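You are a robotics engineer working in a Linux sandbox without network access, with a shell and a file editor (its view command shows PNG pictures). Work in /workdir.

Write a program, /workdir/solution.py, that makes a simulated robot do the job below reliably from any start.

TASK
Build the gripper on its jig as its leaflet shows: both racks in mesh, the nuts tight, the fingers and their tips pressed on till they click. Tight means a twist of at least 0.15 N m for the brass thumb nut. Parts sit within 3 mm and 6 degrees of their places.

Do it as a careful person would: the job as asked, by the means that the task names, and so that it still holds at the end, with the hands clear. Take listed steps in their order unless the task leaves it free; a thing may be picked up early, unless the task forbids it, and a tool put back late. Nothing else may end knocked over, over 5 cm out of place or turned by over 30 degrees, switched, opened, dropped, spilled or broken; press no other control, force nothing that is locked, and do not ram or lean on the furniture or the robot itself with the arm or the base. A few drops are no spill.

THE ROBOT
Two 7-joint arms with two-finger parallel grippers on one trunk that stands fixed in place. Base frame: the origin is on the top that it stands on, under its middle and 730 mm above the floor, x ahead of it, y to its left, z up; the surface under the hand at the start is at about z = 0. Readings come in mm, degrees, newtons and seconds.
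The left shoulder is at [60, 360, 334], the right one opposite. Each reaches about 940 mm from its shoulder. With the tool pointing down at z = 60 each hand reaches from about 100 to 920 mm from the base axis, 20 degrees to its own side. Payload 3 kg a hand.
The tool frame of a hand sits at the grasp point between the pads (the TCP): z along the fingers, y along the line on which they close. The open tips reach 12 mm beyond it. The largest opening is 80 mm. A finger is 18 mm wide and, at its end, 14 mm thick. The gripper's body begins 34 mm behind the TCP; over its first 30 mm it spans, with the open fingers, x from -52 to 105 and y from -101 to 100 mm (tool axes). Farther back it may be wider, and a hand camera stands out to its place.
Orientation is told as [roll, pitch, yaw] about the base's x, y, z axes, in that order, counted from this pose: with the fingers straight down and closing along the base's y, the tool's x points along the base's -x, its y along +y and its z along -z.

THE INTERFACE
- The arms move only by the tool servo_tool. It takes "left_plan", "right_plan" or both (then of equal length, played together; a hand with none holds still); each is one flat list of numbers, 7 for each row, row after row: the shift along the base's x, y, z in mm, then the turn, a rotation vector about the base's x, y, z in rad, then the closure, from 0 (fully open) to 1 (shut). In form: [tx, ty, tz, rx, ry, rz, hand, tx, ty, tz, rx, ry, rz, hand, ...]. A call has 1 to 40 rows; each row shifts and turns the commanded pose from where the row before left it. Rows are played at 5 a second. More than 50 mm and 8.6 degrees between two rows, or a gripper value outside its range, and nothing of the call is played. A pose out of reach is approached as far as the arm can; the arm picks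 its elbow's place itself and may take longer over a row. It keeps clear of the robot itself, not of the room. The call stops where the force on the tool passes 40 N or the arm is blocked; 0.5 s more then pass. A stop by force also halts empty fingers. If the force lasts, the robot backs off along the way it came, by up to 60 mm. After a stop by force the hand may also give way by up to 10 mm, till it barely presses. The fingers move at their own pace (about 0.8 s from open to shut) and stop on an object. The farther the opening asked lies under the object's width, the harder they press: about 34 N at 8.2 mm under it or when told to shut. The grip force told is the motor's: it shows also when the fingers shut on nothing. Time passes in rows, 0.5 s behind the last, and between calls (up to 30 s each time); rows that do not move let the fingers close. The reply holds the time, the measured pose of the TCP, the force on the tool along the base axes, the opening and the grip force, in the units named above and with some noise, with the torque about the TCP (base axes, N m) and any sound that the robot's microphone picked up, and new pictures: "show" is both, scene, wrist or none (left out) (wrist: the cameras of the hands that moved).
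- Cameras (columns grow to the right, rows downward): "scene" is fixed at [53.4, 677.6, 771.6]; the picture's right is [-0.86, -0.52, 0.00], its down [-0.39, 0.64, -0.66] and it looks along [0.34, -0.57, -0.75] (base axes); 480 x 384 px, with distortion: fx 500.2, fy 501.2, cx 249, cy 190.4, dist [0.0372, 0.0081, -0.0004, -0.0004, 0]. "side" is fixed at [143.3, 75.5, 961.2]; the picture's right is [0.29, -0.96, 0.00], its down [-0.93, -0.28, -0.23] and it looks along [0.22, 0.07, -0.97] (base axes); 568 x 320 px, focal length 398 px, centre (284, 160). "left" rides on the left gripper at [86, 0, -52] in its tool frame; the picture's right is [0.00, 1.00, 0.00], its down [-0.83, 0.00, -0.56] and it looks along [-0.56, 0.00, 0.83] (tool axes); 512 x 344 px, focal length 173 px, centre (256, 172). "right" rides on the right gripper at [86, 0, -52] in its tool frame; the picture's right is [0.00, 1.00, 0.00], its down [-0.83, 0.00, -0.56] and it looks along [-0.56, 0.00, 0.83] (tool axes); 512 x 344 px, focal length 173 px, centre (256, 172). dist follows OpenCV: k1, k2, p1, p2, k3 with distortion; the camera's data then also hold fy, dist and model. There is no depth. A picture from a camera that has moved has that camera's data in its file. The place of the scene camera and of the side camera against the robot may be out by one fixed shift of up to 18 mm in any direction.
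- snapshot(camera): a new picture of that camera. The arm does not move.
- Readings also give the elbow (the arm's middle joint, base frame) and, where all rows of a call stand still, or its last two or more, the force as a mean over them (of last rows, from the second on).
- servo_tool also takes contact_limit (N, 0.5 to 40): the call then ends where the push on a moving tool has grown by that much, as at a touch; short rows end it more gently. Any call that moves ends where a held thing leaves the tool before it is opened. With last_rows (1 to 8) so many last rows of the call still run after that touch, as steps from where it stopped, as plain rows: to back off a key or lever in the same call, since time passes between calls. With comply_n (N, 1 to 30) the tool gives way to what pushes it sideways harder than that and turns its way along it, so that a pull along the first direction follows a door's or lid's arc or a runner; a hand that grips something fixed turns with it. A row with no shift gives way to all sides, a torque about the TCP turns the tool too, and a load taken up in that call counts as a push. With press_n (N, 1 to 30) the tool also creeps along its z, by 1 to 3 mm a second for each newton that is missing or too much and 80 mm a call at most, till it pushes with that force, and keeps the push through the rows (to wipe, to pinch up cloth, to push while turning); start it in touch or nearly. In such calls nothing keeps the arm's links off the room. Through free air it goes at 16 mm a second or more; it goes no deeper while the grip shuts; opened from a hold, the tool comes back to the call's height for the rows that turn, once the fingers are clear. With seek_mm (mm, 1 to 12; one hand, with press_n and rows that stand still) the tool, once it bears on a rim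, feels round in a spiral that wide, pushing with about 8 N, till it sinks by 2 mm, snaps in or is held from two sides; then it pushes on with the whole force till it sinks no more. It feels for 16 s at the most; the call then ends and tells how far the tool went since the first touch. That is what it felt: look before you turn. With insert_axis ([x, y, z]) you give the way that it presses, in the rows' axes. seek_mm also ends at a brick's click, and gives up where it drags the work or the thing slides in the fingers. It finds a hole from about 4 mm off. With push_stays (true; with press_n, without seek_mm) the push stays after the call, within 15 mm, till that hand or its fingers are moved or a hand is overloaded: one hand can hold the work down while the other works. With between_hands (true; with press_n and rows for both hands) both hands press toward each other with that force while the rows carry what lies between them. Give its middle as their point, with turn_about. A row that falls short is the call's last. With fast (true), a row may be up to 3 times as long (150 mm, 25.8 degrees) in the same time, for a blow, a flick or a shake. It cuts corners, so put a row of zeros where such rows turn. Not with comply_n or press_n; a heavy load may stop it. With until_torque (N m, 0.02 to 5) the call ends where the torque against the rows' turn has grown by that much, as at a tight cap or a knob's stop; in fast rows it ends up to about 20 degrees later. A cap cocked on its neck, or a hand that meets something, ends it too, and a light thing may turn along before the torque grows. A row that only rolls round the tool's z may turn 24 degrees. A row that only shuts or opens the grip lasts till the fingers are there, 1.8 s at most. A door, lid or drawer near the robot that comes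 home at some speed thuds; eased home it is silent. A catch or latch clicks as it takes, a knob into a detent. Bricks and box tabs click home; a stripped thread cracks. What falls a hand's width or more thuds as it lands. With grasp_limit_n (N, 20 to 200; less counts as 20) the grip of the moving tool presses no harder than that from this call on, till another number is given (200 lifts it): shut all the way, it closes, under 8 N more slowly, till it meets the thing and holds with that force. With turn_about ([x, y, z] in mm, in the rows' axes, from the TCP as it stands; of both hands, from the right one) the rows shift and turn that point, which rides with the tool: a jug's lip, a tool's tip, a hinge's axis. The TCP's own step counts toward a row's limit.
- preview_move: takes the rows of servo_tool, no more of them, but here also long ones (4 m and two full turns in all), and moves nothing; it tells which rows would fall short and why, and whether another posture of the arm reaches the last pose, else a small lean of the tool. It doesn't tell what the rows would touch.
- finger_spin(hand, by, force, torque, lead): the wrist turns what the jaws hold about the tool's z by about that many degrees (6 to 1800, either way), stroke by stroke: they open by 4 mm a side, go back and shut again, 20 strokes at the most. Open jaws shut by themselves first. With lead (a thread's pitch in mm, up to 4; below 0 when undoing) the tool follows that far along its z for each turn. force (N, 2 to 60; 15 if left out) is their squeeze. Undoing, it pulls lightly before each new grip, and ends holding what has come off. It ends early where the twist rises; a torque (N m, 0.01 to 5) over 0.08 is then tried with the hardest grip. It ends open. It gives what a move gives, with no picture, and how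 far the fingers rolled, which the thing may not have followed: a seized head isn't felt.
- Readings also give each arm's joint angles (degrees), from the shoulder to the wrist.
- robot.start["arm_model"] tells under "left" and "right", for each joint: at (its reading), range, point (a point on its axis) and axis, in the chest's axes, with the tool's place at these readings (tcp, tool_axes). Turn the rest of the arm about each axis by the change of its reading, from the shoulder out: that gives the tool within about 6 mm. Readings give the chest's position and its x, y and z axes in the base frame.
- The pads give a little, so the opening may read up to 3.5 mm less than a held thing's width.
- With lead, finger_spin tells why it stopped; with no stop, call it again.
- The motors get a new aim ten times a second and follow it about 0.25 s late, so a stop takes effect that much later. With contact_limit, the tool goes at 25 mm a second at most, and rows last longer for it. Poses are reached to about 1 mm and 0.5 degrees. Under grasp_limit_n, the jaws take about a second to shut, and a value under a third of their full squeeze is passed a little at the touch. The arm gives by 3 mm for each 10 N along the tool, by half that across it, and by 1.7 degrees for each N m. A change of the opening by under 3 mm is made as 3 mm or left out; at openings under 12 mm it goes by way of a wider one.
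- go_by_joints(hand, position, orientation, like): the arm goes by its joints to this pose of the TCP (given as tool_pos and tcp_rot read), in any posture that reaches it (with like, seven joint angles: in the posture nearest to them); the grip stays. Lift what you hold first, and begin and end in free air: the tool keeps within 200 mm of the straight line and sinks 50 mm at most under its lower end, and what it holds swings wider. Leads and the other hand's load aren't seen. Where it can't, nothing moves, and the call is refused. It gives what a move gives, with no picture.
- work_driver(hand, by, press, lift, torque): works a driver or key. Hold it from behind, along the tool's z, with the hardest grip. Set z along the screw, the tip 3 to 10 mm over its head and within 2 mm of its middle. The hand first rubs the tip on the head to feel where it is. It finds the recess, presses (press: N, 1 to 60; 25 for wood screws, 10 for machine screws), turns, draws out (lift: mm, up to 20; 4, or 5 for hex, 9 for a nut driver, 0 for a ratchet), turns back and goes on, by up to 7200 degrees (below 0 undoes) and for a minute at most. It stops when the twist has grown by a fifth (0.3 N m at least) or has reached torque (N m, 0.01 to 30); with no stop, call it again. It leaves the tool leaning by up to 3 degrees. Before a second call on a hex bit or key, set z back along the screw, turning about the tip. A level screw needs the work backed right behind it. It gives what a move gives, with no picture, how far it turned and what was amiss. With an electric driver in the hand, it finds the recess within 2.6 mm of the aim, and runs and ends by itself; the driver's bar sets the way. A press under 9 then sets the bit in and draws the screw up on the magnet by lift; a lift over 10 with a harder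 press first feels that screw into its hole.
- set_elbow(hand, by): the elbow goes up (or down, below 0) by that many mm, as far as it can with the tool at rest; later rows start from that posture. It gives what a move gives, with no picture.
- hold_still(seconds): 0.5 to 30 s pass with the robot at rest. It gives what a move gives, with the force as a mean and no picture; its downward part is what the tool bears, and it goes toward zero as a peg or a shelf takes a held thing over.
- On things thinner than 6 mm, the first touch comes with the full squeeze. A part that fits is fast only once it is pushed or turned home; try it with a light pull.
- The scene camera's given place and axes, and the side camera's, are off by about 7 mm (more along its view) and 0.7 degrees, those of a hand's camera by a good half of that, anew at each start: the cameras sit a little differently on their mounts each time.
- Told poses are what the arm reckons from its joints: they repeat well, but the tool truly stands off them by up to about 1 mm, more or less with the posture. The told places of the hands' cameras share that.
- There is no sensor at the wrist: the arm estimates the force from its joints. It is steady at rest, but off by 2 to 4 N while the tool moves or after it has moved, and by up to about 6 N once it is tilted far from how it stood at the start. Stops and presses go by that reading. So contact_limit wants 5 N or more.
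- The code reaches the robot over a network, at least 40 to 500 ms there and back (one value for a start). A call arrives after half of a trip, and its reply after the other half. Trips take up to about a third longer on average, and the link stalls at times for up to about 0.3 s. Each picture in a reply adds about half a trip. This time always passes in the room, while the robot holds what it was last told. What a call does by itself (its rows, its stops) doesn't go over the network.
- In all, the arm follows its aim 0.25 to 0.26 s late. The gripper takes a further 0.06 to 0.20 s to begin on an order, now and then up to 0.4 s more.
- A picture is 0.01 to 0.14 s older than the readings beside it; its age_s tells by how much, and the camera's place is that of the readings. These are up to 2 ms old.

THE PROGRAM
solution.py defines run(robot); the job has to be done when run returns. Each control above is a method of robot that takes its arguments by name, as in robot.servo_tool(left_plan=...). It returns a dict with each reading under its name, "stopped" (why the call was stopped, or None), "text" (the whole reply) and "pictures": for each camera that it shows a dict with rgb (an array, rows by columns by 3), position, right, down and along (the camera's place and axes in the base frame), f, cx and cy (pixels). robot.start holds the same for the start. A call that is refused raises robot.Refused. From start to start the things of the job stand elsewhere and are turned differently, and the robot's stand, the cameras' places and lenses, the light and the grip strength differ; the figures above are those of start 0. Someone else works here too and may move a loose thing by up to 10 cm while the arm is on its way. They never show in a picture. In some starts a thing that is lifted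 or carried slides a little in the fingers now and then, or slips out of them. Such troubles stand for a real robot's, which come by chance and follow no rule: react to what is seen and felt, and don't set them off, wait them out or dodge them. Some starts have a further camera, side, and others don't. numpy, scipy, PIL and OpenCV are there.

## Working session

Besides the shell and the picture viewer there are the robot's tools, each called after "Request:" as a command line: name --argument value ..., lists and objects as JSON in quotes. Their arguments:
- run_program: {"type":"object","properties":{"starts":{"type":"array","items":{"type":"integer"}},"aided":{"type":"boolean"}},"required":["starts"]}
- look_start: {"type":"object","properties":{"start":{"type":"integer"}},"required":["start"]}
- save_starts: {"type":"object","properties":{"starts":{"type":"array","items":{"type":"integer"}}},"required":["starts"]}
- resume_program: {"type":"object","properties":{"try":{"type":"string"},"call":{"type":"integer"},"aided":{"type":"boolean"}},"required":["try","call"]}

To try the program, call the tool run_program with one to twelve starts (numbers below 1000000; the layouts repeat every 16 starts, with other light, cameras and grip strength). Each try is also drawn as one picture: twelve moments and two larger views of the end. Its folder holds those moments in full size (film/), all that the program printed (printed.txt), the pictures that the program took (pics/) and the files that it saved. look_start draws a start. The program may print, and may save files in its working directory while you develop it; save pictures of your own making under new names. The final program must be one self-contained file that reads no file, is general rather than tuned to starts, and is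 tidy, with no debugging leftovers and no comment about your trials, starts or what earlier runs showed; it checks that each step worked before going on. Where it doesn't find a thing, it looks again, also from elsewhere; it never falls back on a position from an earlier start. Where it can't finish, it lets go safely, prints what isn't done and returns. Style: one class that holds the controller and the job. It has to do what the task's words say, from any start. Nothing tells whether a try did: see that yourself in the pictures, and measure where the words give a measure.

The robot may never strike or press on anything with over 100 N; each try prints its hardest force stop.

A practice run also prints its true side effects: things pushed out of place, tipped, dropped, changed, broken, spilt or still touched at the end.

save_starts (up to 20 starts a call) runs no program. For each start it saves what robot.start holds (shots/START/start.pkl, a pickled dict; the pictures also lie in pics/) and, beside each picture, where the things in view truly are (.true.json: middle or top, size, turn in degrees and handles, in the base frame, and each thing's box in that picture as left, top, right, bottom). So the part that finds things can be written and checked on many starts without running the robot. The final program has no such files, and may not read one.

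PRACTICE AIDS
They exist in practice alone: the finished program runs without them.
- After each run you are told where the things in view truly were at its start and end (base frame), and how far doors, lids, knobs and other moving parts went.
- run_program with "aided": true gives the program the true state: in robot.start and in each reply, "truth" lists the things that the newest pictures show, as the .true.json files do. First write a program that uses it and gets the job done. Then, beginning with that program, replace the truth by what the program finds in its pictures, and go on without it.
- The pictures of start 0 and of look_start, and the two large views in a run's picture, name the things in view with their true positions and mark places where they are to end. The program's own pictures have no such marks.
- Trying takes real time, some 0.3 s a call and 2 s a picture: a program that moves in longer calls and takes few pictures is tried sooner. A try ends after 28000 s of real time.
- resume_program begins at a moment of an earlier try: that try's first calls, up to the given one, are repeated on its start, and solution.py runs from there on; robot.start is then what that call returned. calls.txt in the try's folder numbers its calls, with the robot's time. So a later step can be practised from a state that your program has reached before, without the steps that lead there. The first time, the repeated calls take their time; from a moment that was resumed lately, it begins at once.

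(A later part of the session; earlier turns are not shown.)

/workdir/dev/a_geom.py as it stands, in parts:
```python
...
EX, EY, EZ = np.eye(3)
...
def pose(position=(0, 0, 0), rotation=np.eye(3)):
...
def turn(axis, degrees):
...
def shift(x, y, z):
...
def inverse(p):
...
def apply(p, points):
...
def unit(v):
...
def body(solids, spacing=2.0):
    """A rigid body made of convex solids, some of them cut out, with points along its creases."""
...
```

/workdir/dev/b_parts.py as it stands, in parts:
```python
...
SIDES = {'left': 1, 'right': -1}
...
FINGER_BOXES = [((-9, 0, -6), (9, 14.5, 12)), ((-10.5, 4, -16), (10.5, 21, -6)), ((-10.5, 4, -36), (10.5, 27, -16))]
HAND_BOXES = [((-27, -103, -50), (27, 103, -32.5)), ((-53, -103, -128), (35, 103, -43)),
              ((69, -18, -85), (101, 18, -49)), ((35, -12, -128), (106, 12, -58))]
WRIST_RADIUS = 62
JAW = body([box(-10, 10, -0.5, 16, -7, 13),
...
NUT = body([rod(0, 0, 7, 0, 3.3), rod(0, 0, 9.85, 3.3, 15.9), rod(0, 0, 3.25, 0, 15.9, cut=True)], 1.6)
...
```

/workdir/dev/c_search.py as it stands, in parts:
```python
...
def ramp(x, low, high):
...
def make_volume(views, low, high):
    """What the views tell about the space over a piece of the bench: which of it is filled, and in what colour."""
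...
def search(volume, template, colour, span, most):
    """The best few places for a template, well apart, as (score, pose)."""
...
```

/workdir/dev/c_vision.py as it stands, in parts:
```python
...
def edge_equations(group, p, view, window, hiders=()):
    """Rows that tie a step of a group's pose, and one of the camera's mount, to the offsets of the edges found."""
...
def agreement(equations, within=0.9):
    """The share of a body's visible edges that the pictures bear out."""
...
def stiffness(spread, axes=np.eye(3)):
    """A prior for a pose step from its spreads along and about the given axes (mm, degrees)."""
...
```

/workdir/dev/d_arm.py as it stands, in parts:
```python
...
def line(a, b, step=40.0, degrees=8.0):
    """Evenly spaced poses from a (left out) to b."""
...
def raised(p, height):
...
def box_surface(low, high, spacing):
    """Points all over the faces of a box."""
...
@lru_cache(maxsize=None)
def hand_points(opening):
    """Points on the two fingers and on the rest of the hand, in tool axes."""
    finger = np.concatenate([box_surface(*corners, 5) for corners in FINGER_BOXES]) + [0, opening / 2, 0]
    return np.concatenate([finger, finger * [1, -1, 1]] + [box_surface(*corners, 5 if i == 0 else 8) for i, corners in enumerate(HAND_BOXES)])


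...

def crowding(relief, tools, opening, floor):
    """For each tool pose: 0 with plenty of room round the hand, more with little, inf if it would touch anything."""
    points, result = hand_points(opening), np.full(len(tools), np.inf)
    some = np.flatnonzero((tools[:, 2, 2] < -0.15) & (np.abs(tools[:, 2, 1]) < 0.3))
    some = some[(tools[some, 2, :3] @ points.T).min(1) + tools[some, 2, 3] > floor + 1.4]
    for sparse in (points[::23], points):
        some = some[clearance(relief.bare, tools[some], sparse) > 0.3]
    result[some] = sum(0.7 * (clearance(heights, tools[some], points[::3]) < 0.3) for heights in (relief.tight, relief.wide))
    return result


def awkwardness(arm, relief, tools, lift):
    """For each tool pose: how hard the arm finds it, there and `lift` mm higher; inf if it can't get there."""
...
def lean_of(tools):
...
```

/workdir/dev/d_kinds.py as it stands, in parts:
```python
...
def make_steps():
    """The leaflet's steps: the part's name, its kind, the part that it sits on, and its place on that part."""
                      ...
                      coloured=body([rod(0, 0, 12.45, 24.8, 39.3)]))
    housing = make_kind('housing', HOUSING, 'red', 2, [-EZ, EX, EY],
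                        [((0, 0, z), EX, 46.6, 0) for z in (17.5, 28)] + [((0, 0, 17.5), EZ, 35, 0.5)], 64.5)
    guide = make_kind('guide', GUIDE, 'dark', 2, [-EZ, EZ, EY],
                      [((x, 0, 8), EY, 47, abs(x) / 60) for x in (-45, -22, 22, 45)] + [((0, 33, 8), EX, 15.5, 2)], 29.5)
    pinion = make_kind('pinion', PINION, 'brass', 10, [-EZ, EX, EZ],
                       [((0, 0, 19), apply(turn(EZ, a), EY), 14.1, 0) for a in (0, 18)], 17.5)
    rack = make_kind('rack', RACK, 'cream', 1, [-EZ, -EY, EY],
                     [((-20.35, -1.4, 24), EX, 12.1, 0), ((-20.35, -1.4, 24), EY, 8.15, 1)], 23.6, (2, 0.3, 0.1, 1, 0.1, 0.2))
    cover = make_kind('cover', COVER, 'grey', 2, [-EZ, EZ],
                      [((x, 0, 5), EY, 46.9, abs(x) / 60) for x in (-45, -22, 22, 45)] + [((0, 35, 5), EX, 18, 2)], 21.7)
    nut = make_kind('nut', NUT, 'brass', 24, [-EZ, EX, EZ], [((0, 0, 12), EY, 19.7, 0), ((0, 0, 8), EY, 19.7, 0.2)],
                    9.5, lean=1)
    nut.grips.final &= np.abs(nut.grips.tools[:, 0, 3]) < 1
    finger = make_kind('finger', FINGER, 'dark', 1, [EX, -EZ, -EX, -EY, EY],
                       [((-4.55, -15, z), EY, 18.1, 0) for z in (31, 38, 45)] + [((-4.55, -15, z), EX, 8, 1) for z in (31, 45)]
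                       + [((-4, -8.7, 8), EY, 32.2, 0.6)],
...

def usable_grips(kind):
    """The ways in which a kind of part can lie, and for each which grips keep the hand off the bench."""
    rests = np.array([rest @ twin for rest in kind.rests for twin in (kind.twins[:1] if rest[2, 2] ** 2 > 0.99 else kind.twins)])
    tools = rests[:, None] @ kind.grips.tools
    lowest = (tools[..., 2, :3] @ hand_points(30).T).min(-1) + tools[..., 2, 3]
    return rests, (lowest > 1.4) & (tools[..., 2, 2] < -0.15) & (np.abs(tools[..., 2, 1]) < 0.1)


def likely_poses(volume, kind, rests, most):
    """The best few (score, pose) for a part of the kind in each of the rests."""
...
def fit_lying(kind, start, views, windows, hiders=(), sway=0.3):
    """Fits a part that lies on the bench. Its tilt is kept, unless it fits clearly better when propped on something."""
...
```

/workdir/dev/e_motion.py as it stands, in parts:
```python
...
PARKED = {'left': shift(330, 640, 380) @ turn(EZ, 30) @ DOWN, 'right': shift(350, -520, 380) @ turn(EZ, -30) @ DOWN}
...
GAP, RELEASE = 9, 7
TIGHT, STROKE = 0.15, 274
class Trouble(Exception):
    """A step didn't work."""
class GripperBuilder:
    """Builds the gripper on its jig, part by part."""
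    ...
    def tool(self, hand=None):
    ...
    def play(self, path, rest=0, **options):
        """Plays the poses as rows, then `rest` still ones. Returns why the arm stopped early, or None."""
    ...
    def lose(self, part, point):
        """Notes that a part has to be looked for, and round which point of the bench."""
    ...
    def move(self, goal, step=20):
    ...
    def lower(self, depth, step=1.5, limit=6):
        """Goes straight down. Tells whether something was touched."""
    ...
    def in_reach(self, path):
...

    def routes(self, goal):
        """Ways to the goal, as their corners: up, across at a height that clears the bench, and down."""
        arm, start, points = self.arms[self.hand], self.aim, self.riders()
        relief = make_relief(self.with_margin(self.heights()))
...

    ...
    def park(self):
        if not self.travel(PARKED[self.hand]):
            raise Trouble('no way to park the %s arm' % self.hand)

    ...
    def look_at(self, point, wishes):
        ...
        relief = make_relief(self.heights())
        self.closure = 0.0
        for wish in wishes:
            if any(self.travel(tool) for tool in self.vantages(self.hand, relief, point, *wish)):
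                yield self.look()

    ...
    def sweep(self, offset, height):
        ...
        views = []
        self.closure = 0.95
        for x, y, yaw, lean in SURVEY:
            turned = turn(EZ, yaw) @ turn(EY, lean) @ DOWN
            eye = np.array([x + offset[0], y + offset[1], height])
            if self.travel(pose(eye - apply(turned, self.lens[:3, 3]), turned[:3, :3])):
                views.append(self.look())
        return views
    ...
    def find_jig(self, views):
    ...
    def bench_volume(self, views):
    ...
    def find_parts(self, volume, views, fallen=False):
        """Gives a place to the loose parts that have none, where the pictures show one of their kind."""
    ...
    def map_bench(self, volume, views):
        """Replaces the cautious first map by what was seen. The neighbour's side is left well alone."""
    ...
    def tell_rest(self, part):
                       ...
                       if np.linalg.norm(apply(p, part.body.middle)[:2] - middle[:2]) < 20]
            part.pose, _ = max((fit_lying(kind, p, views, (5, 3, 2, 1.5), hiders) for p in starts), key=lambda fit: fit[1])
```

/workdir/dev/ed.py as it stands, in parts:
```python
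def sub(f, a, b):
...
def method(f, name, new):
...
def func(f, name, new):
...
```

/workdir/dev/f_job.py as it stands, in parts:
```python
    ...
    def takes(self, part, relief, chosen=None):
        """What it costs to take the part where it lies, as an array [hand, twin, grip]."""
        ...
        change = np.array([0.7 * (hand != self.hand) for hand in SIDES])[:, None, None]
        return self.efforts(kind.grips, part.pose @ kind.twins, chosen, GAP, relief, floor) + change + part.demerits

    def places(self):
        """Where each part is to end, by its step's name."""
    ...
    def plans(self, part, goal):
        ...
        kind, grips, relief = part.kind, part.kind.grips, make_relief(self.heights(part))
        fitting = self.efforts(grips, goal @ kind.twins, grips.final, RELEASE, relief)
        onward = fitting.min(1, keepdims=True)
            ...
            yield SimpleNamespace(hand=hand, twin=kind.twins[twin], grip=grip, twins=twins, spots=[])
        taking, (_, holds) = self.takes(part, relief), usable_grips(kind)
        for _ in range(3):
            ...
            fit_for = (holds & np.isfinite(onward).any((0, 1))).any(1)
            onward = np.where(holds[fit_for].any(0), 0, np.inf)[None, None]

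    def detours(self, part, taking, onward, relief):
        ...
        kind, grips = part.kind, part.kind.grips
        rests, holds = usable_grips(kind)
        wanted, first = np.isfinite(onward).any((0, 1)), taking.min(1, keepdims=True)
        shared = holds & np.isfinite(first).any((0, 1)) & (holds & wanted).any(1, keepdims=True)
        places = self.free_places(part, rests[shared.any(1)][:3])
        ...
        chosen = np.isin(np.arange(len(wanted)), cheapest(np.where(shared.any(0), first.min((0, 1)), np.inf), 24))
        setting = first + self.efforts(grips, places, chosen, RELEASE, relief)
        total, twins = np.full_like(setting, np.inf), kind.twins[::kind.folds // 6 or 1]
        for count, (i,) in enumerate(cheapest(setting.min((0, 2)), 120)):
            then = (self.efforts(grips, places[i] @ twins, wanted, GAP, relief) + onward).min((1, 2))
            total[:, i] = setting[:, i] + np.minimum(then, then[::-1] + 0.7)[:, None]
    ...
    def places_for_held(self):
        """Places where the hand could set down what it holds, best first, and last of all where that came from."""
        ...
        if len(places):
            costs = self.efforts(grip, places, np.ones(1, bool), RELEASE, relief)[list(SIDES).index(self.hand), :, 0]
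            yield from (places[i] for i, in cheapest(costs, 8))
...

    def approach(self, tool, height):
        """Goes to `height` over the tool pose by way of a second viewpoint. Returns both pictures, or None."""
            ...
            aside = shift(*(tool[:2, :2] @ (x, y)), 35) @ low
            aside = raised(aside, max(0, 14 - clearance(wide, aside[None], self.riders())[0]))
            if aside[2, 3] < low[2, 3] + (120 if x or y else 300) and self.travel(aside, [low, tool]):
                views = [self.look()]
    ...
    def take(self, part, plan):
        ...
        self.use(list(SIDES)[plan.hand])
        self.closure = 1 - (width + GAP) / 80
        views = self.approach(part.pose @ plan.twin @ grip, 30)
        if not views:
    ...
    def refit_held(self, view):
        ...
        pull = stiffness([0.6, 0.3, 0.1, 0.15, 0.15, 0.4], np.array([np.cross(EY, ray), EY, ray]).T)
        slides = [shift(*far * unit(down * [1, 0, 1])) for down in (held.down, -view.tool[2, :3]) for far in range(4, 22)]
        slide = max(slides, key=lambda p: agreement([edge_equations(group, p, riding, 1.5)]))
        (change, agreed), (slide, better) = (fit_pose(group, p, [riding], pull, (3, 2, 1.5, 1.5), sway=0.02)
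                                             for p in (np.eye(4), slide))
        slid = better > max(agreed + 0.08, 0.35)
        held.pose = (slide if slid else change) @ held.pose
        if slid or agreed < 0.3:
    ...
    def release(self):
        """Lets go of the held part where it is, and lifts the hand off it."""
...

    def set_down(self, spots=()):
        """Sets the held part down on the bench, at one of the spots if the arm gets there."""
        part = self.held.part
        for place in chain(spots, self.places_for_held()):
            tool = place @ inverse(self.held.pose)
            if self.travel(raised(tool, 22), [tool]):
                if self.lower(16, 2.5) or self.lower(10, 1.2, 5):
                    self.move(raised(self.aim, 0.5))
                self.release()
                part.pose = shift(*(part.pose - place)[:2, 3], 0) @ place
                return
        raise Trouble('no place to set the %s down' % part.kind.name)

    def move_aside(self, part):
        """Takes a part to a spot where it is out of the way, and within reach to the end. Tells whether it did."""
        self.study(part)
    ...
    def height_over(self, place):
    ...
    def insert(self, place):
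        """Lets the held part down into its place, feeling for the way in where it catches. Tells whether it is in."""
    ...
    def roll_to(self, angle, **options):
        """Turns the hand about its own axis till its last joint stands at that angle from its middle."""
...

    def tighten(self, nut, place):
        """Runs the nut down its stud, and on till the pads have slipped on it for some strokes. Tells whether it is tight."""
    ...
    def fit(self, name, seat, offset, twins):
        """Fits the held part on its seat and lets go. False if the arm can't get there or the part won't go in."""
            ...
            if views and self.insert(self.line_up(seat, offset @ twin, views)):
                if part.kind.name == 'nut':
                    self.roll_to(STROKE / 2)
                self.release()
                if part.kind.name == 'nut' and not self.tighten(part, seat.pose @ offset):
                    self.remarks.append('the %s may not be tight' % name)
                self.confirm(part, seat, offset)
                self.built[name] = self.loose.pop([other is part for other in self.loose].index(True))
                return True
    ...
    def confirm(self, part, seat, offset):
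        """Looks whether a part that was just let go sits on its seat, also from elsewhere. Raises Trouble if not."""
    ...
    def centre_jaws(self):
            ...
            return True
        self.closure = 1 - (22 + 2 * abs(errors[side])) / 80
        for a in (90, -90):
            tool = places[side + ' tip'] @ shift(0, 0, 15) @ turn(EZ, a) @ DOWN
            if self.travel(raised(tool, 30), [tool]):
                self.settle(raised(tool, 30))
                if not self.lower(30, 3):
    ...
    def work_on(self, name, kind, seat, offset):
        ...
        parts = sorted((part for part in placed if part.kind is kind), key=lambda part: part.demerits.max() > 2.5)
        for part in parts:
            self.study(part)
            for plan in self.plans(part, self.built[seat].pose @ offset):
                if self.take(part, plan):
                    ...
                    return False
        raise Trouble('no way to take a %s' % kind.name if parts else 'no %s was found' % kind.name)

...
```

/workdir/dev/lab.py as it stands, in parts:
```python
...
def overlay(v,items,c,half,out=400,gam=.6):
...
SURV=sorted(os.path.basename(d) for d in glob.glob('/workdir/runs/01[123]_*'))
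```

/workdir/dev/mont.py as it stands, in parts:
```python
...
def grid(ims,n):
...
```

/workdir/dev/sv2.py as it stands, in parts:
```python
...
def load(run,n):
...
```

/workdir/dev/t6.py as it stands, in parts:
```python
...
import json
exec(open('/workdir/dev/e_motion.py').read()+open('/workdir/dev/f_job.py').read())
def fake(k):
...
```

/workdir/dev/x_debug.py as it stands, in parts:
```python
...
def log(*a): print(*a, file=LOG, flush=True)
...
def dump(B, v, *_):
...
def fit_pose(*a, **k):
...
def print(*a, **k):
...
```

```bash
cd /workdir/runs; cat 021_start4*/log.txt 015_start32/log.txt | grep -E "^  (held|take)" | cut -c1-150 | awk '/take/{printf "\n%s %s %s w%s: ",$3,$4,$5,$7} /held/{gsub(/\[/," ");gsub(/\]/," "); printf "%s/%s ",$9,$10}' | head -90
```

```text
1 lean 0.0 w23.9: 0.7/0.36 0.59/0.32 
1 lean 0.0 w47.4: 0.83/0.14 0.85/0.4 
1 lean 0.0 w46.2: 0.68/0.29 0.67/0.3 
1 lean 0.0 w13.1: 0.66/0.27 0.6/0.13 
1 lean 0.0 w11.3: 0.48/0.2 0.5/0.34 
0 lean 23.0 w7.4: 0.7/0.46 0.69/0.46 
0 lean 0.0 w17.0: 0.7/0.25 0.73/0.28 
0 lean 0.0 w19.1: 
0 lean 0.0 w18.9: 0.37/0.27 0.46/0.29 
0 lean 0.0 w18.9: 0.6/0.26 0.67/0.28 
0 lean 18.0 w17.0: 
0 lean 35.0 w16.8: 
0 lean 0.0 w17.9: 0.66/0.46 0.61/0.38 
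0 lean 18.0 w32.2: 
0 lean 34.0 w17.0: 
0 lean 7.0 w17.9: 0.73/0.32 0.78/0.4 
0 lean 0.0 w24.2: 0.71/0.46 0.79/0.49 
0 lean 0.0 w47.6: 0.71/0.25 0.68/0.49 
1 lean 0.0 w46.4: 0.83/0.33 0.82/0.34 
1 lean 0.0 w13.3: 0.85/0.36 0.81/0.4 
0 lean 22.0 w11.3: 0.77/0.38 0.81/0.41 
0 lean 0.0 w12.1: 0.56/0.28 0.56/0.45 
0 lean 0.0 w46.0: 0.85/0.34 0.84/0.37 
0 lean 23.0 w18.7: 
0 lean 0.0 w19.1: 0.75/0.34 0.82/0.28 
1 lean 0.0 w18.7: 0.85/0.25 0.84/0.32 
1 lean 34.0 w17.2: 
1 lean 0.0 w17.9: 0.83/0.4 0.82/0.45 
1 lean 33.0 w32.4: 
1 lean 34.0 w17.2: 
1 lean 0.0 w17.9: 0.84/0.39 0.8/0.45 
1 lean 15.0 w23.8: 
1 lean 30.0 w23.8: 0.65/0.48 0.6/0.53 
0 lean 30.0 w23.8: 0.62/0.56 0.68/0.55 
1 lean 0.0 w24.0: 0.69/0.38 0.59/0.47 
0 lean 0.0 w47.5: 
0 lean 0.0 w47.5: 0.75/0.25 0.72/0.3 
0 lean 22.0 w46.5: 0.8/0.46 0.8/0.3 
1 lean 0.0 w13.0: 0.78/0.2 0.77/0.23 
1 lean 0.0 w11.2: 0.79/0.41 0.79/0.42 
1 lean 0.0 w7.2: 0.54/0.46 0.62/0.46 
1 lean 0.0 w46.0: 0.75/0.25 0.84/0.26 
1 lean 15.0 w19.0: 
1 lean 0.0 w19.0: 0.57/0.32 0.72/0.26 
1 lean 15.0 w27.0: 
1 lean 15.0 w19.0: 
1 lean 0.0 w19.0: 0.71/0.24 0.8/0.31 
1 lean 3.0 w17.2: 
1 lean 34.0 w17.2: 
1 lean 0.0 w18.0: 0.68/0.37 0.67/0.37 
1 lean 3.0 w17.2: 
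1 lean 34.0 w17.2: 
1 lean 0.0 w18.0: 0.84/0.41 0.85/0.47 
1 lean 15.0 w23.8: 
1 lean 30.0 w23.8: 0.43/0.41 
1 lean 30.0 w23.8: 0.48/0.53 0.55/0.58 0.58/0.56 0.49/0.47 
1 lean 30.0 w23.8: 0.5/0.54 0.53/0.39 0.53/0.48 0.52/0.39 
1 lean 30.0 w23.8: 0.6/0.51 0.66/0.53 0.59/0.56 0.62/0.6 
1 lean 30.0 w23.8: 0.54/0.45 0.68/0.47 0.56/0.54 0.58/0.37 
1 lean 30.0 w23.8: 0.54/0.43 0.55/0.39 0.51/0.42 0.51/0.51 
1 lean 30.0 w23.8: 0.59/0.54 0.58/0.56 0.55/0.56 0.59/0.57 
1 lean 30.0 w23.8: 0.48/0.35 
1 lean 30.0 w23.8: 0.53/0.53 0.59/0.61 0.64/0.6 0.61/0.36 
1 lean 30.0 w23.8: 0.47/0.35 0.47/0.23 0.52/0.48 0.49/0.52 
0 lean 0.0 w24.0: 0.58/0.24 0.48/0.28 
1 lean 0.0 w47.5: 0.54/0.17 0.5/0.23 
1 lean 0.0 w46.5: 0.61/0.35 0.65/0.37 
1 lean 15.0 w12.8: 0.52/0.22 0.43/0.2 
1 lean 15.0 w12.8: 0.67/0.25 0.62/0.16 
0 lean 0.0 w12.0: 0.46/0.25 0.52/0.35 
1 lean 0.0 w79.5: 
1 lean 0.0 w79.5: 
1 lean 7.0 w12.0: 0.36/0.25 0.37/0.21 
1 lean 0.0 w17.0: 0.6/0.22 0.64/0.28 
1 lean 0.0 w25.0: 
1 lean 0.0 w25.0: 
1 lean 0.0 w25.0: 
1 lean 0.0 w25.0: 
1 lean 0.0 w25.0: 
1 lean 23.0 w19.0: 
1 lean 0.0 w19.0: 0.58/0.18 0.65/0.28 
0 lean 0.0 w19.0: 0.58/0.24 0.65/0.27 
0 lean 35.0 w17.2: 
0 lean 8.0 w18.0: 0.82/0.39 0.8/0.62 
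0 lean 4.0 w17.5: 
0 lean 35.0 w17.2: 
0 lean 8.0 w18.0: 
0 lean 7.0 w18.0: 0.7/0.28 0.73/0.46 
1 lean 30.0 w23.8: 0.54/0.41 0.46/0.37 
```

```bash
cd /workdir/runs/021_start44; grep -n -A16 "nut slipped" log.txt | cut -c1-170; cd /workdir/dev; cat lab.py; cat > u1.py <<'E'
from sv2 import *
run=sys.argv[1]; ims=[]
for n in map(int,sys.argv[3:]):
    v=load(run,n); c=np.array(eval(sys.argv[2]),float); ims.append(overlay(v,[],c,22,330))
cv2.imwrite('../v/a.png',grid(ims,4))
E
python - <<'E'
from sv2 import *
v=load('021_start44',82); print([t for t in v.truth if 'nut' in t['name']])
E
```

```text
112:PRINT Trying again: the nut slipped out of the fingers. v74 agreed 0.83
113-find_again missing [] v82 #397
114-  refit nut v84 [ 0.3 -0.3 -0.5  0.  -0.   0. ] 0.63 est-true [ 0.  -0.9 -1.7] yaw 15.0/20.0 tilt 0.0/180
115-  take True 0 lean 0.0 w 18.9 spot [] #409
116-  held v86 [-0.2 -0.2 -0.2  0.  -0.  -0. ] 0.37 0.27 est-true [ 0.1  0.2 -1.7] yaw -166.0/33.0 tilt 0.5/180
117-  assembly [ 0.3 -0.1  1.1 -0.2 -0.5 -0.5] 0.68
118-    sink (14.5, 3) False at [-2.9 -0.7 14.1  0.2 -0.2 -0.1]
119-  held v87 [ 0.1 -0.2  0.2  0.  -0.  -0. ] 0.46 0.29 est-true [ 0.6  0.1 -1.2] yaw -165.5/33.0 tilt 0.5/180
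120-  assembly [ 0.3 -0.2  0.9 -0.2 -0.4 -0.5] 0.68
121-    sink (6.5, 1.2) False at [ 0.1  0.1  6.9  0.2 -0.2 -0.1]
122-    sink (3, 2.5) False at [-0.3  0.3  3.5  0.2 -0.1 -0.1]
123-    sink (-3.5, 1.2) True at [-0.3  0.2 -3.1  0.2 -0.2 -0.2]
124-   #438 0.15 z 105.7 F [0.8, -1.2, 0.8] w 12.9 | stopped in row 3: the torque grew by the amount asked
125-   #444 0.15 z 104.2 F [1.1, -1.4, -0.1] w 18.4 | 
126-  tighten False #455
127-  assembly [-0.  -0.   0.5 -0.  -0.1 -0.5] 0.68
128-  confirm v88 [ 0.1  0.5 -0.  -0.  -0.  -0. ] 0.45 est-true [-0.4  0.   1.5] yaw 89.6/27.0 tilt 0.0/180
import sys,glob,pickle,time,os; sys.path.insert(0,'/workdir/dev')
from mont import grid
for _f in ('a_geom.py','b_parts.py','c_vision.py','c_search.py','d_arm.py','d_kinds.py'): exec(open('/workdir/dev/'+_f).read())
np.set_printoptions(precision=2,suppress=True,linewidth=200)
def LV(pat,mount=np.eye(4)):
    out=[]
    for f in sorted(glob.glob(f'/workdir/runs/{pat}*.pkl')):
        p=pickle.load(open(f,'rb')); v=make_view(p,mount,p['tool'],p['opening']); v.name=f; v.truth=p.get('truth'); out.append(v)
    return out
BOD={'gear motor':(MOTOR,(0,0,31.5)),'motor housing':(HOUSING,(0,0,17.5)),'rack guide':(GUIDE,(0,0,7)),'brass pinion':(PINION,(0,0,12)),'slotted cover':(COVER,(0,0,3)),'toothed rack':(RACK,(0,0,16)),'brass thumb nut':(NUT,(0,0,8)),'gripper finger':(FINGER,(0,-8.8,31)),'rubber fingertip':(TIP,(0,0,11))}
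def tpose(t):
    b,c=BOD[t['name']]; R=turn(EZ,t['yaw'])
    if t['name']=='brass pinion': R=R@turn(EZ,18)
    return pose(t['centre'])@R@turn(EY,t['tilt'])@shift(*-np.array(c))
def truths(vs):
    T={}
    for v in vs:
        for t in v.truth or []:
            if t['name'] in BOD: T[(t['name'],round(t['centre'][0]/9),round(t['centre'][1]/9))]=t
    return list(T.values())
def overlay(v,items,c,half,out=400,gam=.6):
    u=project(v,np.array(c,float)); z=apply(inverse(v.camera),c)[2]; s=out/2/(half*v.f/z)
    im=cv2.warpAffine(np.ascontiguousarray(v.rgb[...,::-1]),np.array([[s,0,out/2-s*u[0]],[0,s,out/2-s*u[1]]]),(out,out),flags=cv2.INTER_CUBIC); im=(255*(im/255.)**gam).astype(np.uint8)
    for i,(b,p) in enumerate(items):
        for q in (visible_edges(b,p,v,items)[1]-u)*s+out/2: cv2.circle(im,(int(q[0]*16),int(q[1]*16)),12,[(255,0,255),(0,255,255),(255,255,0)][i%3],-1,cv2.LINE_AA,4)
    return im
SURV=sorted(os.path.basename(d) for d in glob.glob('/workdir/runs/01[123]_*'))
[{'name': 'brass thumb nut', 'centre': [195.0, -94.0, 8.0], 'size': [20.0, 20.0, 16.0], 'yaw': 1.0, 'tilt': 0, 'foot_top_z': [0.0, 16.0]}, {'name': 'brass thumb nut', 'centre': [450.0, 188.0, 8.0], 'size': [20.0, 20.0, 16.0], 'yaw': 20.0, 'tilt': 180, 'foot_top_z': [0.0, 16.0]}]
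```

```bash
cd /workdir/dev; python u1.py 021_start44 "(450,188,8)" 75 76 79 80 81 82 83 84
```

```text
(no output)
```

View /workdir/v/a.png

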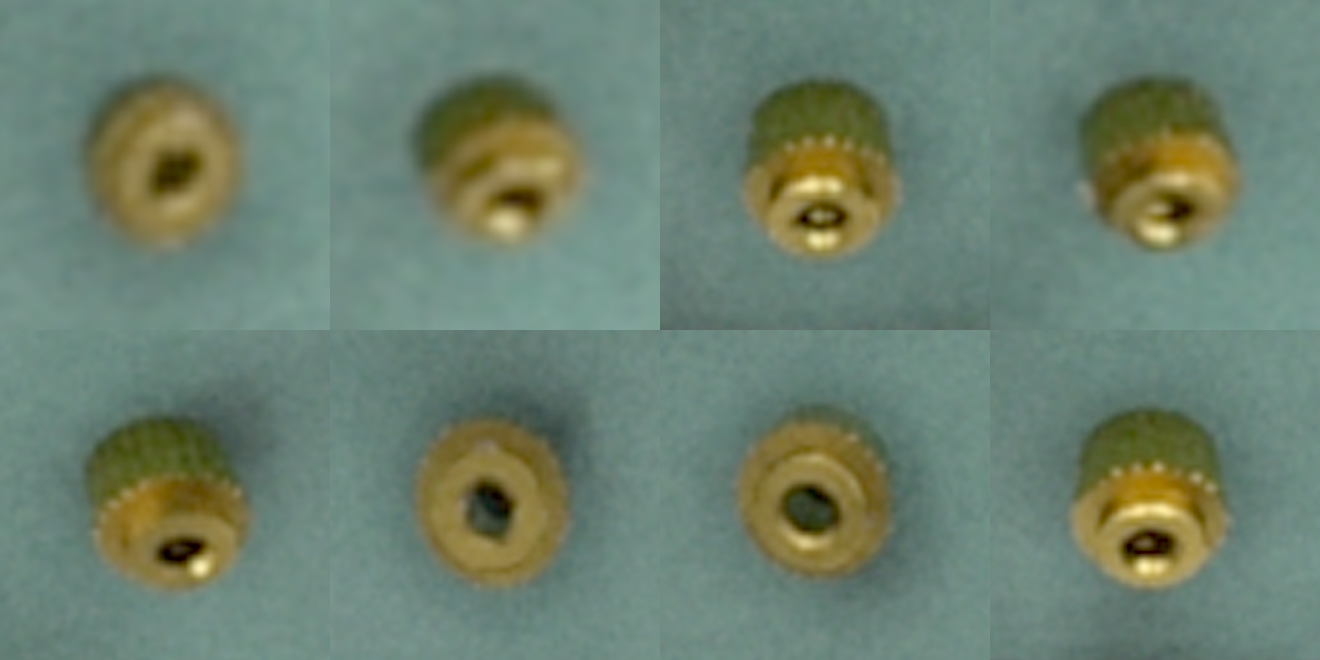

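```bash
cd /workdir/dev; cat > u2.py <<'E'
from sv2 import *
steps=make_steps(); K={k.name:k for _,k,_,_ in steps}
vs=[load('021_start44',n) for n in (79,80,81,82)]; kind=K['nut']; m=np.array([450,188.])
V=make_volume(vs,m-90,m+90)
for s,p in likely_poses(V,kind,kind.rests,3): 
    q,a=fit_lying(kind,p,vs,(5,3,2,1.5)); print(round(s,2),apply(p,kind.body.middle),p[2,2].round(1),'->',apply(q,kind.body.middle),q[2,2].round(2),round(a,2))
for r in kind.rests:
    p=shift(*(m-apply(r,kind.body.middle)[:2]),0)@r; q,a=fit_lying(kind,p,vs,(5,3,2,1.5)); print('rest',p[2,2].round(1),'->',apply(q,kind.body.middle),round(a,2),[round(fit_lying(kind,q,[v],(2,1.5))[1],2) for v in vs])
E
python u2.py
```

```text
0.97 [448.81 187.27   7.95] 1.0 -> [449.69 187.37   6.97] 1.0 0.65
0.96 [449.3  188.39   9.66] 0.0 -> [449.25 188.53   8.42] -0.0 0.45
0.95 [448.84 187.36   7.95] -1.0 -> [449.63 187.48   8.42] -1.0 0.64
rest 1.0 -> [449.67 187.37   6.97] 0.64 [np.float32(0.62), np.float32(0.79), np.float32(0.6), np.float32(0.79)]
rest 0.0 -> [448.71 187.23   7.93] 0.42 [np.float32(0.47), np.float32(0.39), np.float32(0.37), np.float32(0.4)]
rest -1.0 -> [449.62 187.44   8.46] 0.64 [np.float32(0.77), np.float32(0.72), np.float32(0.72), np.float32(0.73)]
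```

```bash
cd /workdir/dev; cat > u2.py <<'E'
from sv2 import *
steps=make_steps(); K={k.name:k for _,k,_,_ in steps}
def test(run,ns,m):
  vs=[load(run,n) for n in ns]; kind=K['nut']; m=np.array(m,float); print(run,ns)
  for r in kind.rests:
    p=shift(*(m-apply(r,kind.body.middle)[:2]),0)@r; out=[]
    for sz in (0.1,0.3,0.7,4):
        q,a=fit_pose(NUT.alone,p,vs,stiffness([4,4,sz,.05,.05,.01]),(5,3,2,1.5)); out.append(f"{apply(q,NUT.hull)[:,2].min():.1f}:{a:.2f}/{agreement([edge_equations(NUT.alone,q,v,1.5) for v in vs],0.5):.2f}")
    print('  rest',p[2,2].round(1),*out)
test('021_start44',(79,80,81,82),(450,188)); test('021_start44',(83,84),(450,188))
import re
for run in ('021_start44','021_start46','021_start47','021_start49'):
  for l in open(f'../runs/{run}/log.txt'):
    if 'refit nut' in l and l.strip().endswith('/0'):
        n=int(re.search(r'v(\d+)',l)[1]); v=load(run,n); t=min((t for t in v.truth if 'nut' in t['name']),key=lambda t:np.linalg.norm(t['centre']-v.tool[:3,3])); test(run,(n-1,n),t['centre'][:2])
E
python u2.py
```

```text
021_start44 (79, 80, 81, 82)
  rest 1.0 -0.1:0.61/0.36 -0.5:0.62/0.45 -1.0:0.64/0.48 -1.2:0.65/0.45
  rest 0.0 -0.1:0.31/0.16 -0.7:0.36/0.21 -1.7:0.42/0.28 -2.1:0.44/0.27
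  rest -1.0 0.1:0.60/0.39 0.3:0.62/0.43 0.5:0.64/0.44 0.6:0.63/0.44
021_start44 (83, 84)
  rest 1.0 -0.0:0.61/0.39 -0.3:0.63/0.43 -1.0:0.67/0.46 -2.4:0.68/0.39
  rest 0.0 0.0:0.27/0.15 -0.1:0.33/0.19 -1.2:0.34/0.20 -2.8:0.40/0.26
  rest -1.0 0.0:0.65/0.43 0.1:0.66/0.43 0.2:0.66/0.42 0.3:0.67/0.42
021_start44 (73, 74)
  rest 1.0 0.1:0.55/0.36 0.4:0.63/0.41 1.2:0.79/0.50 1.8:0.81/0.67
  rest 0.0 -0.0:0.34/0.18 -0.0:0.34/0.18 -0.1:0.33/0.19 -0.2:0.31/0.19
  rest -1.0 0.0:0.33/0.22 0.2:0.35/0.25 0.8:0.35/0.25 4.5:0.49/0.37
021_start44 (89, 90)
  rest 1.0 0.0:0.58/0.32 0.3:0.61/0.35 0.8:0.70/0.46 1.2:0.74/0.54
  rest 0.0 -0.0:0.21/0.15 -0.0:0.21/0.14 -0.3:0.23/0.13 3.0:0.24/0.14
  rest -1.0 0.0:0.41/0.25 0.2:0.43/0.26 0.7:0.44/0.28 2.0:0.45/0.30
021_start46 (63, 64)
  rest 1.0 -0.0:0.90/0.82 -0.1:0.90/0.83 -0.3:0.89/0.82 -0.6:0.90/0.81
  rest 0.0 -0.0:0.38/0.26 -0.0:0.38/0.26 -0.1:0.38/0.27 1.0:0.40/0.26
  rest -1.0 0.0:0.53/0.37 0.2:0.54/0.32 0.8:0.56/0.34 2.5:0.57/0.48
021_start46 (65, 66)
  rest 1.0 -0.0:0.93/0.68 -0.4:0.93/0.82 -1.0:0.92/0.83 -1.6:0.91/0.79
  rest 0.0 -0.0:0.46/0.27 -0.0:0.45/0.26 -0.2:0.46/0.29 -0.8:0.47/0.30
  rest -1.0 0.0:0.55/0.32 0.3:0.58/0.33 0.9:0.60/0.47 1.5:0.59/0.50
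021_start46 (71, 72)
  rest 1.0 -0.0:0.91/0.69 -0.0:0.91/0.68 -0.1:0.91/0.66 -0.2:0.91/0.65
  rest 0.0 -0.0:0.34/0.23 -0.0:0.35/0.26 -0.1:0.35/0.24 1.0:0.29/0.20
  rest -1.0 0.0:0.50/0.36 0.2:0.50/0.34 1.6:0.51/0.35 2.7:0.58/0.43
021_start47 (75, 76)
  rest 1.0 0.0:0.84/0.72 0.0:0.84/0.73 0.1:0.85/0.73 0.1:0.84/0.73
  rest 0.0 0.0:0.36/0.22 0.1:0.36/0.22 0.7:0.35/0.24 3.6:0.39/0.27
  rest -1.0 0.0:0.39/0.22 0.3:0.39/0.23 1.6:0.46/0.31 3.6:0.55/0.47
021_start47 (77, 78)
  rest 1.0 -0.0:0.72/0.52 -0.2:0.71/0.51 -0.4:0.74/0.53 -0.6:0.73/0.52
  rest 0.0 -0.0:0.27/0.14 -0.2:0.28/0.18 -1.1:0.29/0.16 -3.1:0.36/0.23
  rest -1.0 0.0:0.35/0.21 0.4:0.39/0.23 1.3:0.43/0.28 2.5:0.48/0.35
021_start47 (84, 85)
  rest 1.0 -0.0:0.77/0.61 -0.1:0.76/0.62 -0.6:0.77/0.58 -1.5:0.78/0.54
  rest 0.0 0.0:0.32/0.21 0.0:0.32/0.22 0.2:0.33/0.23 1.4:0.31/0.22
  rest -1.0 0.0:0.41/0.23 0.2:0.42/0.24 0.8:0.48/0.28 2.1:0.54/0.36
021_start47 (86, 87)
  rest 1.0 0.0:0.80/0.66 0.0:0.80/0.67 0.0:0.79/0.67 0.1:0.80/0.65
  rest 0.0 -0.0:0.40/0.30 -0.0:0.40/0.30 -0.0:0.40/0.29 -0.0:0.40/0.29
  rest -1.0 0.0:0.37/0.22 0.4:0.39/0.23 1.6:0.47/0.30 3.2:0.50/0.42
021_start49 (85, 86)
  rest 1.0 -0.0:0.65/0.48 -0.3:0.70/0.48 -0.8:0.74/0.50 -1.1:0.72/0.48
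  rest 0.0 0.0:0.28/0.19 0.1:0.28/0.18 0.2:0.28/0.20 0.4:0.26/0.19
  rest -1.0 0.0:0.31/0.19 0.2:0.32/0.20 1.1:0.35/0.21 2.0:0.46/0.31
021_start49 (87, 88)
  rest 1.0 -0.0:0.67/0.46 -0.2:0.68/0.47 -0.7:0.71/0.54 -1.2:0.71/0.59
  rest 0.0 -0.0:0.24/0.16 -0.2:0.27/0.17 -0.5:0.30/0.19 -1.5:0.34/0.26
  rest -1.0 0.0:0.40/0.20 0.3:0.44/0.20 1.0:0.50/0.31 1.9:0.51/0.40
021_start49 (93, 94)
  rest 1.0 -0.0:0.84/0.60 -0.0:0.84/0.61 -0.1:0.85/0.61 -0.1:0.83/0.60
  rest 0.0 0.0:0.23/0.16 0.2:0.24/0.16 1.0:0.25/0.18 3.2:0.32/0.23
  rest -1.0 0.0:0.35/0.20 0.3:0.36/0.20 1.5:0.40/0.28 3.1:0.50/0.37
```

```bash
cd /workdir/dev; rm -rf old2; mkdir old2; cp [a-f]_*.py x_debug.py old2/; cat > /tmp/e1.py <<'E'
import sys; sys.path.insert(0,'/workdir/dev')
from ed import *
func('d_arm.py','hand_points','''
def hand_points(*openings):
    """Points on the two fingers at each of the openings and on the rest of the hand, in tool axes."""
    finger = np.concatenate([box_surface(*corners, 5) + [0, opening / 2, 0] for corners in FINGER_BOXES for opening in openings])
    return np.concatenate([finger, finger * [1, -1, 1]] + [box_surface(*corners, 5 if i == 0 else 8) for i, corners in enumerate(HAND_BOXES)])
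''')
sub('d_arm.py','''def crowding(relief''','''def lowest(poses, points):
    """For each pose, the height of the lowest of the points that ride with it."""
    return (poses[..., 2, :3] @ points[ConvexHull(points).vertices].T).min(-1) + poses[..., 2, 3]


def crowding(relief''')
sub('d_arm.py',"some = some[(tools[some, 2, :3] @ points.T).min(1) + tools[some, 2, 3] > floor + 1.4]","some = some[lowest(tools[some], points) > floor + SKIM]")
sub('b_parts.py',"WRIST_RADIUS = 62","WRIST_RADIUS, SKIM = 62, 1.4")
func('d_kinds.py','usable_grips','''
def eased(b, places, grips):
    """Tool poses [place, grip] that set the body down. Where the hand would touch the bench, they hold the body a
    little tilted, if it then tips the rest of the way by itself."""
    exact = places[:, None] @ grips
    tools, (x, z) = exact.copy(), np.moveaxis(exact[..., 2, ::2], -1, 0)[:2]
    back = exact[..., :3, 1] * np.sign(x)[..., None]
    for angle in (7.5, 15, 22.5):
        i, j = np.nonzero((lowest(tools, hand_points(30)) < SKIM + 0.5) & (z < 0.2))
        tilted, more, most = np.tile(np.eye(4), (3, len(i), 1, 1))
        for p, extra in ((tilted, 0), (more, 7), (most, 8)):
            p[:, :3, :3] = Rotation.from_rotvec(back[i, j] * np.radians(angle + extra)).as_matrix() @ places[i, :3, :3]
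        steady = lowest(most, b.hull - b.middle) < lowest(more, b.hull - b.middle)
        tilted[:, :2, 3] = (places[i] @ np.r_[b.middle, 1])[:, :2] - (tilted[:, :2, :3] @ b.middle)
        tilted[:, 2, 3] = -lowest(tilted, b.hull)
        tools[i[steady], j[steady]] = (tilted @ grips[j])[steady]
    return tools


def usable_grips(kind):
    """The ways in which a kind of part can lie; for each, the grips that can take it there, and that can set it down so."""
    rests = np.array([rest @ twin for rest in kind.rests for twin in (kind.twins[:1] if rest[2, 2] ** 2 > 0.99 else kind.twins)])
    return rests, *((lowest(tools, hand_points(30)) > SKIM) & (tools[..., 2, 2] < -0.15) & (np.abs(tools[..., 2, 1]) < 0.1)
                    for tools in (rests[:, None] @ kind.grips.tools, eased(kind.body, rests, kind.grips.tools)))
''')
sub('d_kinds.py',"tools, (x, z) = exact.copy(), np.moveaxis(exact[..., 2, ::2], -1, 0)[:2]\n    back = exact[..., :3, 1] * np.sign(x)[..., None]","tools, back = exact.copy(), exact[..., :3, 1] * np.sign(exact[..., 2, :1])")
sub('d_kinds.py',"& (z < 0.2))","& (exact[..., 2, 2] < 0.2))")
sub('d_kinds.py',"[((-20.35, -1.4, 24), EX, 12.1, 0), ((-20.35, -1.4, 24), EY, 8.15, 1)], 23.6, (2, 0.3, 0.1, 1, 0.1, 0.2))",
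 "[((-20.35, y - 1.4, 24), EX, 12.1, abs(y) / 2) for y in (0, -2.5, 2.5)] + [((-20.35, -1.4, 24), EY, 8.15, 1)],\n                     23.6, (2, 0.3, 0.1, 1, 0.1, 0.2))")
# motion
method('e_motion.py','riders','''
    def riders(self, opening=None):
        """Points on what the hand holds and on the hand, while it goes over to that opening; in tool axes."""
        points = hand_points(*np.unique(np.linspace(self.opening(), opening or self.opening(), 3).round()))
        if not self.held:
            return points
        b = self.held.part.body
        return np.r_[points, apply(self.held.pose, np.r_[b.points, b.hull])]
''')
sub('e_motion.py',"def routes(self, goal):","def routes(self, goal, points):")
sub('e_motion.py',"arm, start, points = self.arms[self.hand], self.aim, self.riders()","arm, start = self.arms[self.hand], self.aim")
method('e_motion.py','travel','''
    def travel(self, goal, onward=(), opening=None):
        """Goes to the goal clear of all on the bench, if it and the poses onward are in reach. Tells whether it went.
        The fingers go to the opening once they are clear."""
        for corners in self.routes(goal, self.riders(opening)):
            if self.in_reach([*corners, *onward]):
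                if opening and abs(opening - self.opening()) > 2 and corners[0][2, 3] > self.aim[2, 3] + 1:
                    self.move(corners[0])
                self.closure = 1 - opening / 80 if opening else self.closure
                steps = [(20, 6)] + [(40, 8)] * (len(corners) - 2) + [(15, 4)]
                if self.play([p for a, b, step in zip([self.aim] + corners, corners, steps) for p in line(a, b, *step)], 2):
                    raise Trouble('the arm was stopped on its way')
                return True
        return False
''')
sub('e_motion.py',"""        self.closure = 0.0
        for wish in wishes:
            if any(self.travel(tool) for tool""","""        for wish in wishes:
            if any(self.travel(tool, opening=80) for tool""")
sub('e_motion.py',"        self.closure = 0.95\n","")
sub('e_motion.py',"turned[:3, :3])):\n                views.append","turned[:3, :3]), opening=4):\n                views.append")
sub('e_motion.py',"if not self.travel(PARKED[self.hand]):","if not self.travel(PARKED[self.hand], opening=None if self.held else 80):")
sub('e_motion.py',"""            part.pose, _ = max((fit_lying(kind, p, views, (5, 3, 2, 1.5), hiders) for p in starts), key=lambda fit: fit[1])
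""","""            fits = [fit_lying(kind, p, views, (5, 3, 2, 1.5), hiders) for p in starts]
            glint = 0.14 * (kind.name == 'nut')    # the edges of a nut's collar are lost in its shine
            part.pose, _ = max(fits, key=lambda fit: fit[1] + glint * (fit[0][2, 2] < -0.9))
""")
# job
f='f_job.py'
method(f,'efforts','''
    def efforts(self, grips, places, chosen, relief, setting=None, gap=RELEASE, floor=0):
        """What it costs to hold a part at the places by the chosen grips, as an array [hand, place, grip].
        `setting` is the part's body, if it is to be set down on the bench there."""
        exact = (places[:, None] @ grips.tools[chosen]).reshape(-1, 4, 4)
        tools = eased(setting, places, grips.tools[chosen]).reshape(-1, 4, 4) if setting else exact
        openings = np.tile(np.round(grips.widths[chosen] + gap), len(places))
        costs = np.tile(grips.costs[chosen], len(places)) / 2 + (lean_of(tools) / 60) ** 2 + (lean_of(exact) - lean_of(tools)) / 12
        for opening in np.unique(openings):
            costs[openings == opening] += crowding(relief, tools[openings == opening], int(opening), floor)
        result = np.full((2, len(places), len(chosen)), np.inf)
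        for row, (hand, side) in zip(result, SIDES.items()):
            across = -side * tools[:, 1, 3]
            own = np.where(across < 480, costs + 3 * ramp(across, 300, 480), np.inf)
            own[own < np.inf] += awkwardness(self.arms[hand], relief, tools[own < np.inf], 50)
            row[:, chosen] = own.reshape(len(places), -1)
        return result
''')
sub(f,"chosen, GAP, relief, floor) + change","chosen, relief, gap=GAP, floor=floor) + change")
sub(f,"grips.final, RELEASE, relief)","grips.final, relief)")
sub(f,"taking, (_, holds) = self.takes(part, relief), usable_grips(kind)","taking, (_, holds, sets) = self.takes(part, relief), usable_grips(kind)")
sub(f,"np.where(holds[fit_for].any(0)","np.where(sets[fit_for].any(0)")
sub(f,"rests, holds = usable_grips(kind)","rests, holds, sets = usable_grips(kind)")
sub(f,"shared = holds & np.isfinite(first)","shared = sets & np.isfinite(first)")
sub(f,"self.efforts(grips, places, chosen, RELEASE, relief)","self.efforts(grips, places, chosen, relief, kind.body)")
sub(f,"wanted, GAP, relief) + onward","wanted, relief, gap=GAP) + onward")
sub(f,"np.ones(1, bool), RELEASE, relief)","np.ones(1, bool), relief, part.body)")
sub(f,"def approach(self, tool, height):","def approach(self, tool, height, opening=None):")
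sub(f,"aside[None], self.riders())[0]","aside[None], self.riders(opening))[0]")
sub(f,"self.travel(aside, [low, tool]):","self.travel(aside, [low, tool], opening):")
sub(f,"""        self.closure = 1 - (width + GAP) / 80
        views = self.approach(part.pose @ plan.twin @ grip, 30)""","""        views = self.approach(part.pose @ plan.twin @ grip, 30, width + GAP)""")
sub(f,"""        slides = [shift(*far * unit(down * [1, 0, 1])) for down in (held.down, -view.tool[2, :3]) for far in range(4, 22)]
        slide = max(slides, key=lambda p: agreement([edge_equations(group, p, riding, 1.5)]))
        (change, agreed), (slide, better) = (fit_pose(group, p, [riding], pull, (3, 2, 1.5, 1.5), sway=0.02)
                                             for p in (np.eye(4), slide))
        slid = better > max(agreed + 0.08, 0.35)
""","""        downs = unit(np.array([held.down, -view.tool[2, :3]]) * [1, 0, 1])
        slides = [shift(*far * down) for down in downs[downs @ ray < 0.9] for far in range(4, 22)]
        slide = max(slides, key=lambda p: agreement([edge_equations(group, p, riding, 1.5)]), default=np.eye(4))
        (change, agreed), (slide, better) = (fit_pose(group, p, [riding], pull, (3, 2, 1.5, 1.5), sway=0.02)
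                                             for p in (np.eye(4), slide))
        slid = better > max(agreed + 0.08, 0.35)
""")
method(f,'set_down','''
    def set_down(self, spots=()):
        """Sets the held part down on the bench, at one of the spots if the arm gets there."""
        part, grip, source = self.held.part, inverse(self.held.pose), self.held.source
        for place in chain(spots, self.places_for_held()):
            tool = eased(part.body, place[None], grip[None])[0, 0]
            if self.travel(raised(tool, 22), [tool]):
                if self.lower(16, 2.5) or self.lower(10, 1.2, 5):
                    self.move(raised(self.aim, 0.5))
                self.release()
                part.pose = shift(*((part.pose - place) @ np.r_[part.body.middle, 1])[:2], 0) @ place
                part.studied &= source[2, :3] @ place[2, :3] > 0.99
                return
        raise Trouble('no place to set the %s down' % part.kind.name)
''')
sub(f,"""        self.closure = 1 - (22 + 2 * abs(errors[side])) / 80
""","")
sub(f,"if self.travel(raised(tool, 30), [tool]):\n                self.settle","if self.travel(raised(tool, 30), [tool], 22 + 2 * abs(errors[side])):\n                self.settle")
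sub(f,"""                if part.kind.name == 'nut':
                    self.roll_to(STROKE / 2)
                self.release()
                if part.kind.name == 'nut' and not self.tighten(part, seat.pose @ offset):
                    self.remarks.append('the %s may not be tight' % name)
                self.confirm(part, seat, offset)
""","""                if part.kind.name == 'nut':
                    self.start_thread(seat.pose @ offset)
                self.release()
                tight = part.kind.name != 'nut' or self.tighten(part, seat.pose @ offset)
                self.confirm(part, seat, offset)
                self.remarks += ['the %s may not be tight' % name] * (not tight)
""")
sub(f,"    def tighten(self, nut","""    def start_thread(self, place):
        \"\"\"Gives the held nut its first turn. One that has sunk down the stud without meeting a thread is upside down.\"\"\"
        if self.height_over(place) < 2:
            over = shift(*2 * NUT.middle) @ turn(EX, 180)
            self.held.pose, self.held.source = self.held.pose @ over, self.held.source @ over
            raise Trouble('the nut is upside down')
        self.roll_to(STROKE / 2)

    def tighten(self, nut""")
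sub(f,"""        raise Trouble('no way to take a %s' % kind.name if parts else 'no %s was found' % kind.name)""","""        for part in parts:
            self.lose(part, part.pose[:3, 3])
        raise Trouble('no way to take a %s' % kind.name if parts else 'no %s was found' % kind.name)""")
E
python /tmp/e1.py; grep -n "lru_cache" -A2 d_arm.py | head; cat > mksurv.py <<'E'
# survey sets from full runs
from t6 import *
from sv2 import load
def fake2(run):
    d=glob.glob(f'/workdir/runs/{run}*')[0]; n=int(d.split('start')[1])%16
    st=pickle.load(open(f'/workdir/shots/{n}/start.pkl','rb')); B=GripperBuilder(SimpleNamespace(start=st,Refused=Trouble))
    v=load(run,14); vs=[load(run,i) for i in range(8)]; m=inverse(v.told)@v.camera
    for i in range(14,8,-1):
        p=pickle.load(open(f'{d}/view_{i:03d}.pkl','rb'))
        if p['hand']=='left' and not np.allclose(p['told'],p['camera']): m=inverse(p['told'])@p['camera']; break
    for v in vs: v.camera=v.told@m
    B.find_jig(vs); V=B.bench_volume(vs); B.find_parts(V,vs); B.map_bench(V,vs); return B,vs
if __name__=='__main__':
  S={}
  for k in list(range(13))+['021_start44','021_start46','021_start47']:
    B,_=fake(k) if isinstance(k,int) else fake2(k); n=int((SURV[k] if isinstance(k,int) else k).split('start')[1])%16
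    S[n]=dict(ground=B.ground,mat=B.mat,jig=B.built['jig'].pose,loose=[p.pose for p in B.loose]); print(n,[p.kind.name for p in B.loose if p.pose is None],S[n]['jig'][:2,3],flush=True)
  pickle.dump(S,open('layouts.pkl','wb'))
E
time python mksurv.py
```

```text
83:@lru_cache(maxsize=None)
84-def hand_points(*openings):
85-    """Points on the two fingers at each of the openings and on the rest of the hand, in tool axes."""
--
114:@lru_cache(maxsize=None)
115-def trunk_maps():
116-    heights = np.zeros(MAP_SIZE, np.float32)
0 [] [397.59 174.97]
1 [] [397.27 124.34]
2 [] [397.69  74.63]
3 [] [397.47 124.52]
4 [] [347.36  74.27]
5 [] [397.36 124.8 ]
6 [] [397.23 124.48]
7 [] [346.82 175.02]
8 [] [397.5  124.57]
9 [] [397.83 325.33]
10 [] [397.6  124.91]
11 [] [347.6  74.8]
13 [] [397.48 225.56]
12 ['motor', 'pinion', 'rack', 'rack', 'finger', 'tip'] [348.32  78.41]
14 [] [395.84 125.87]
15 [] [398.62 182.84]
real	4m30.521s
user	4m19.124s
sys	0m12.249s
```

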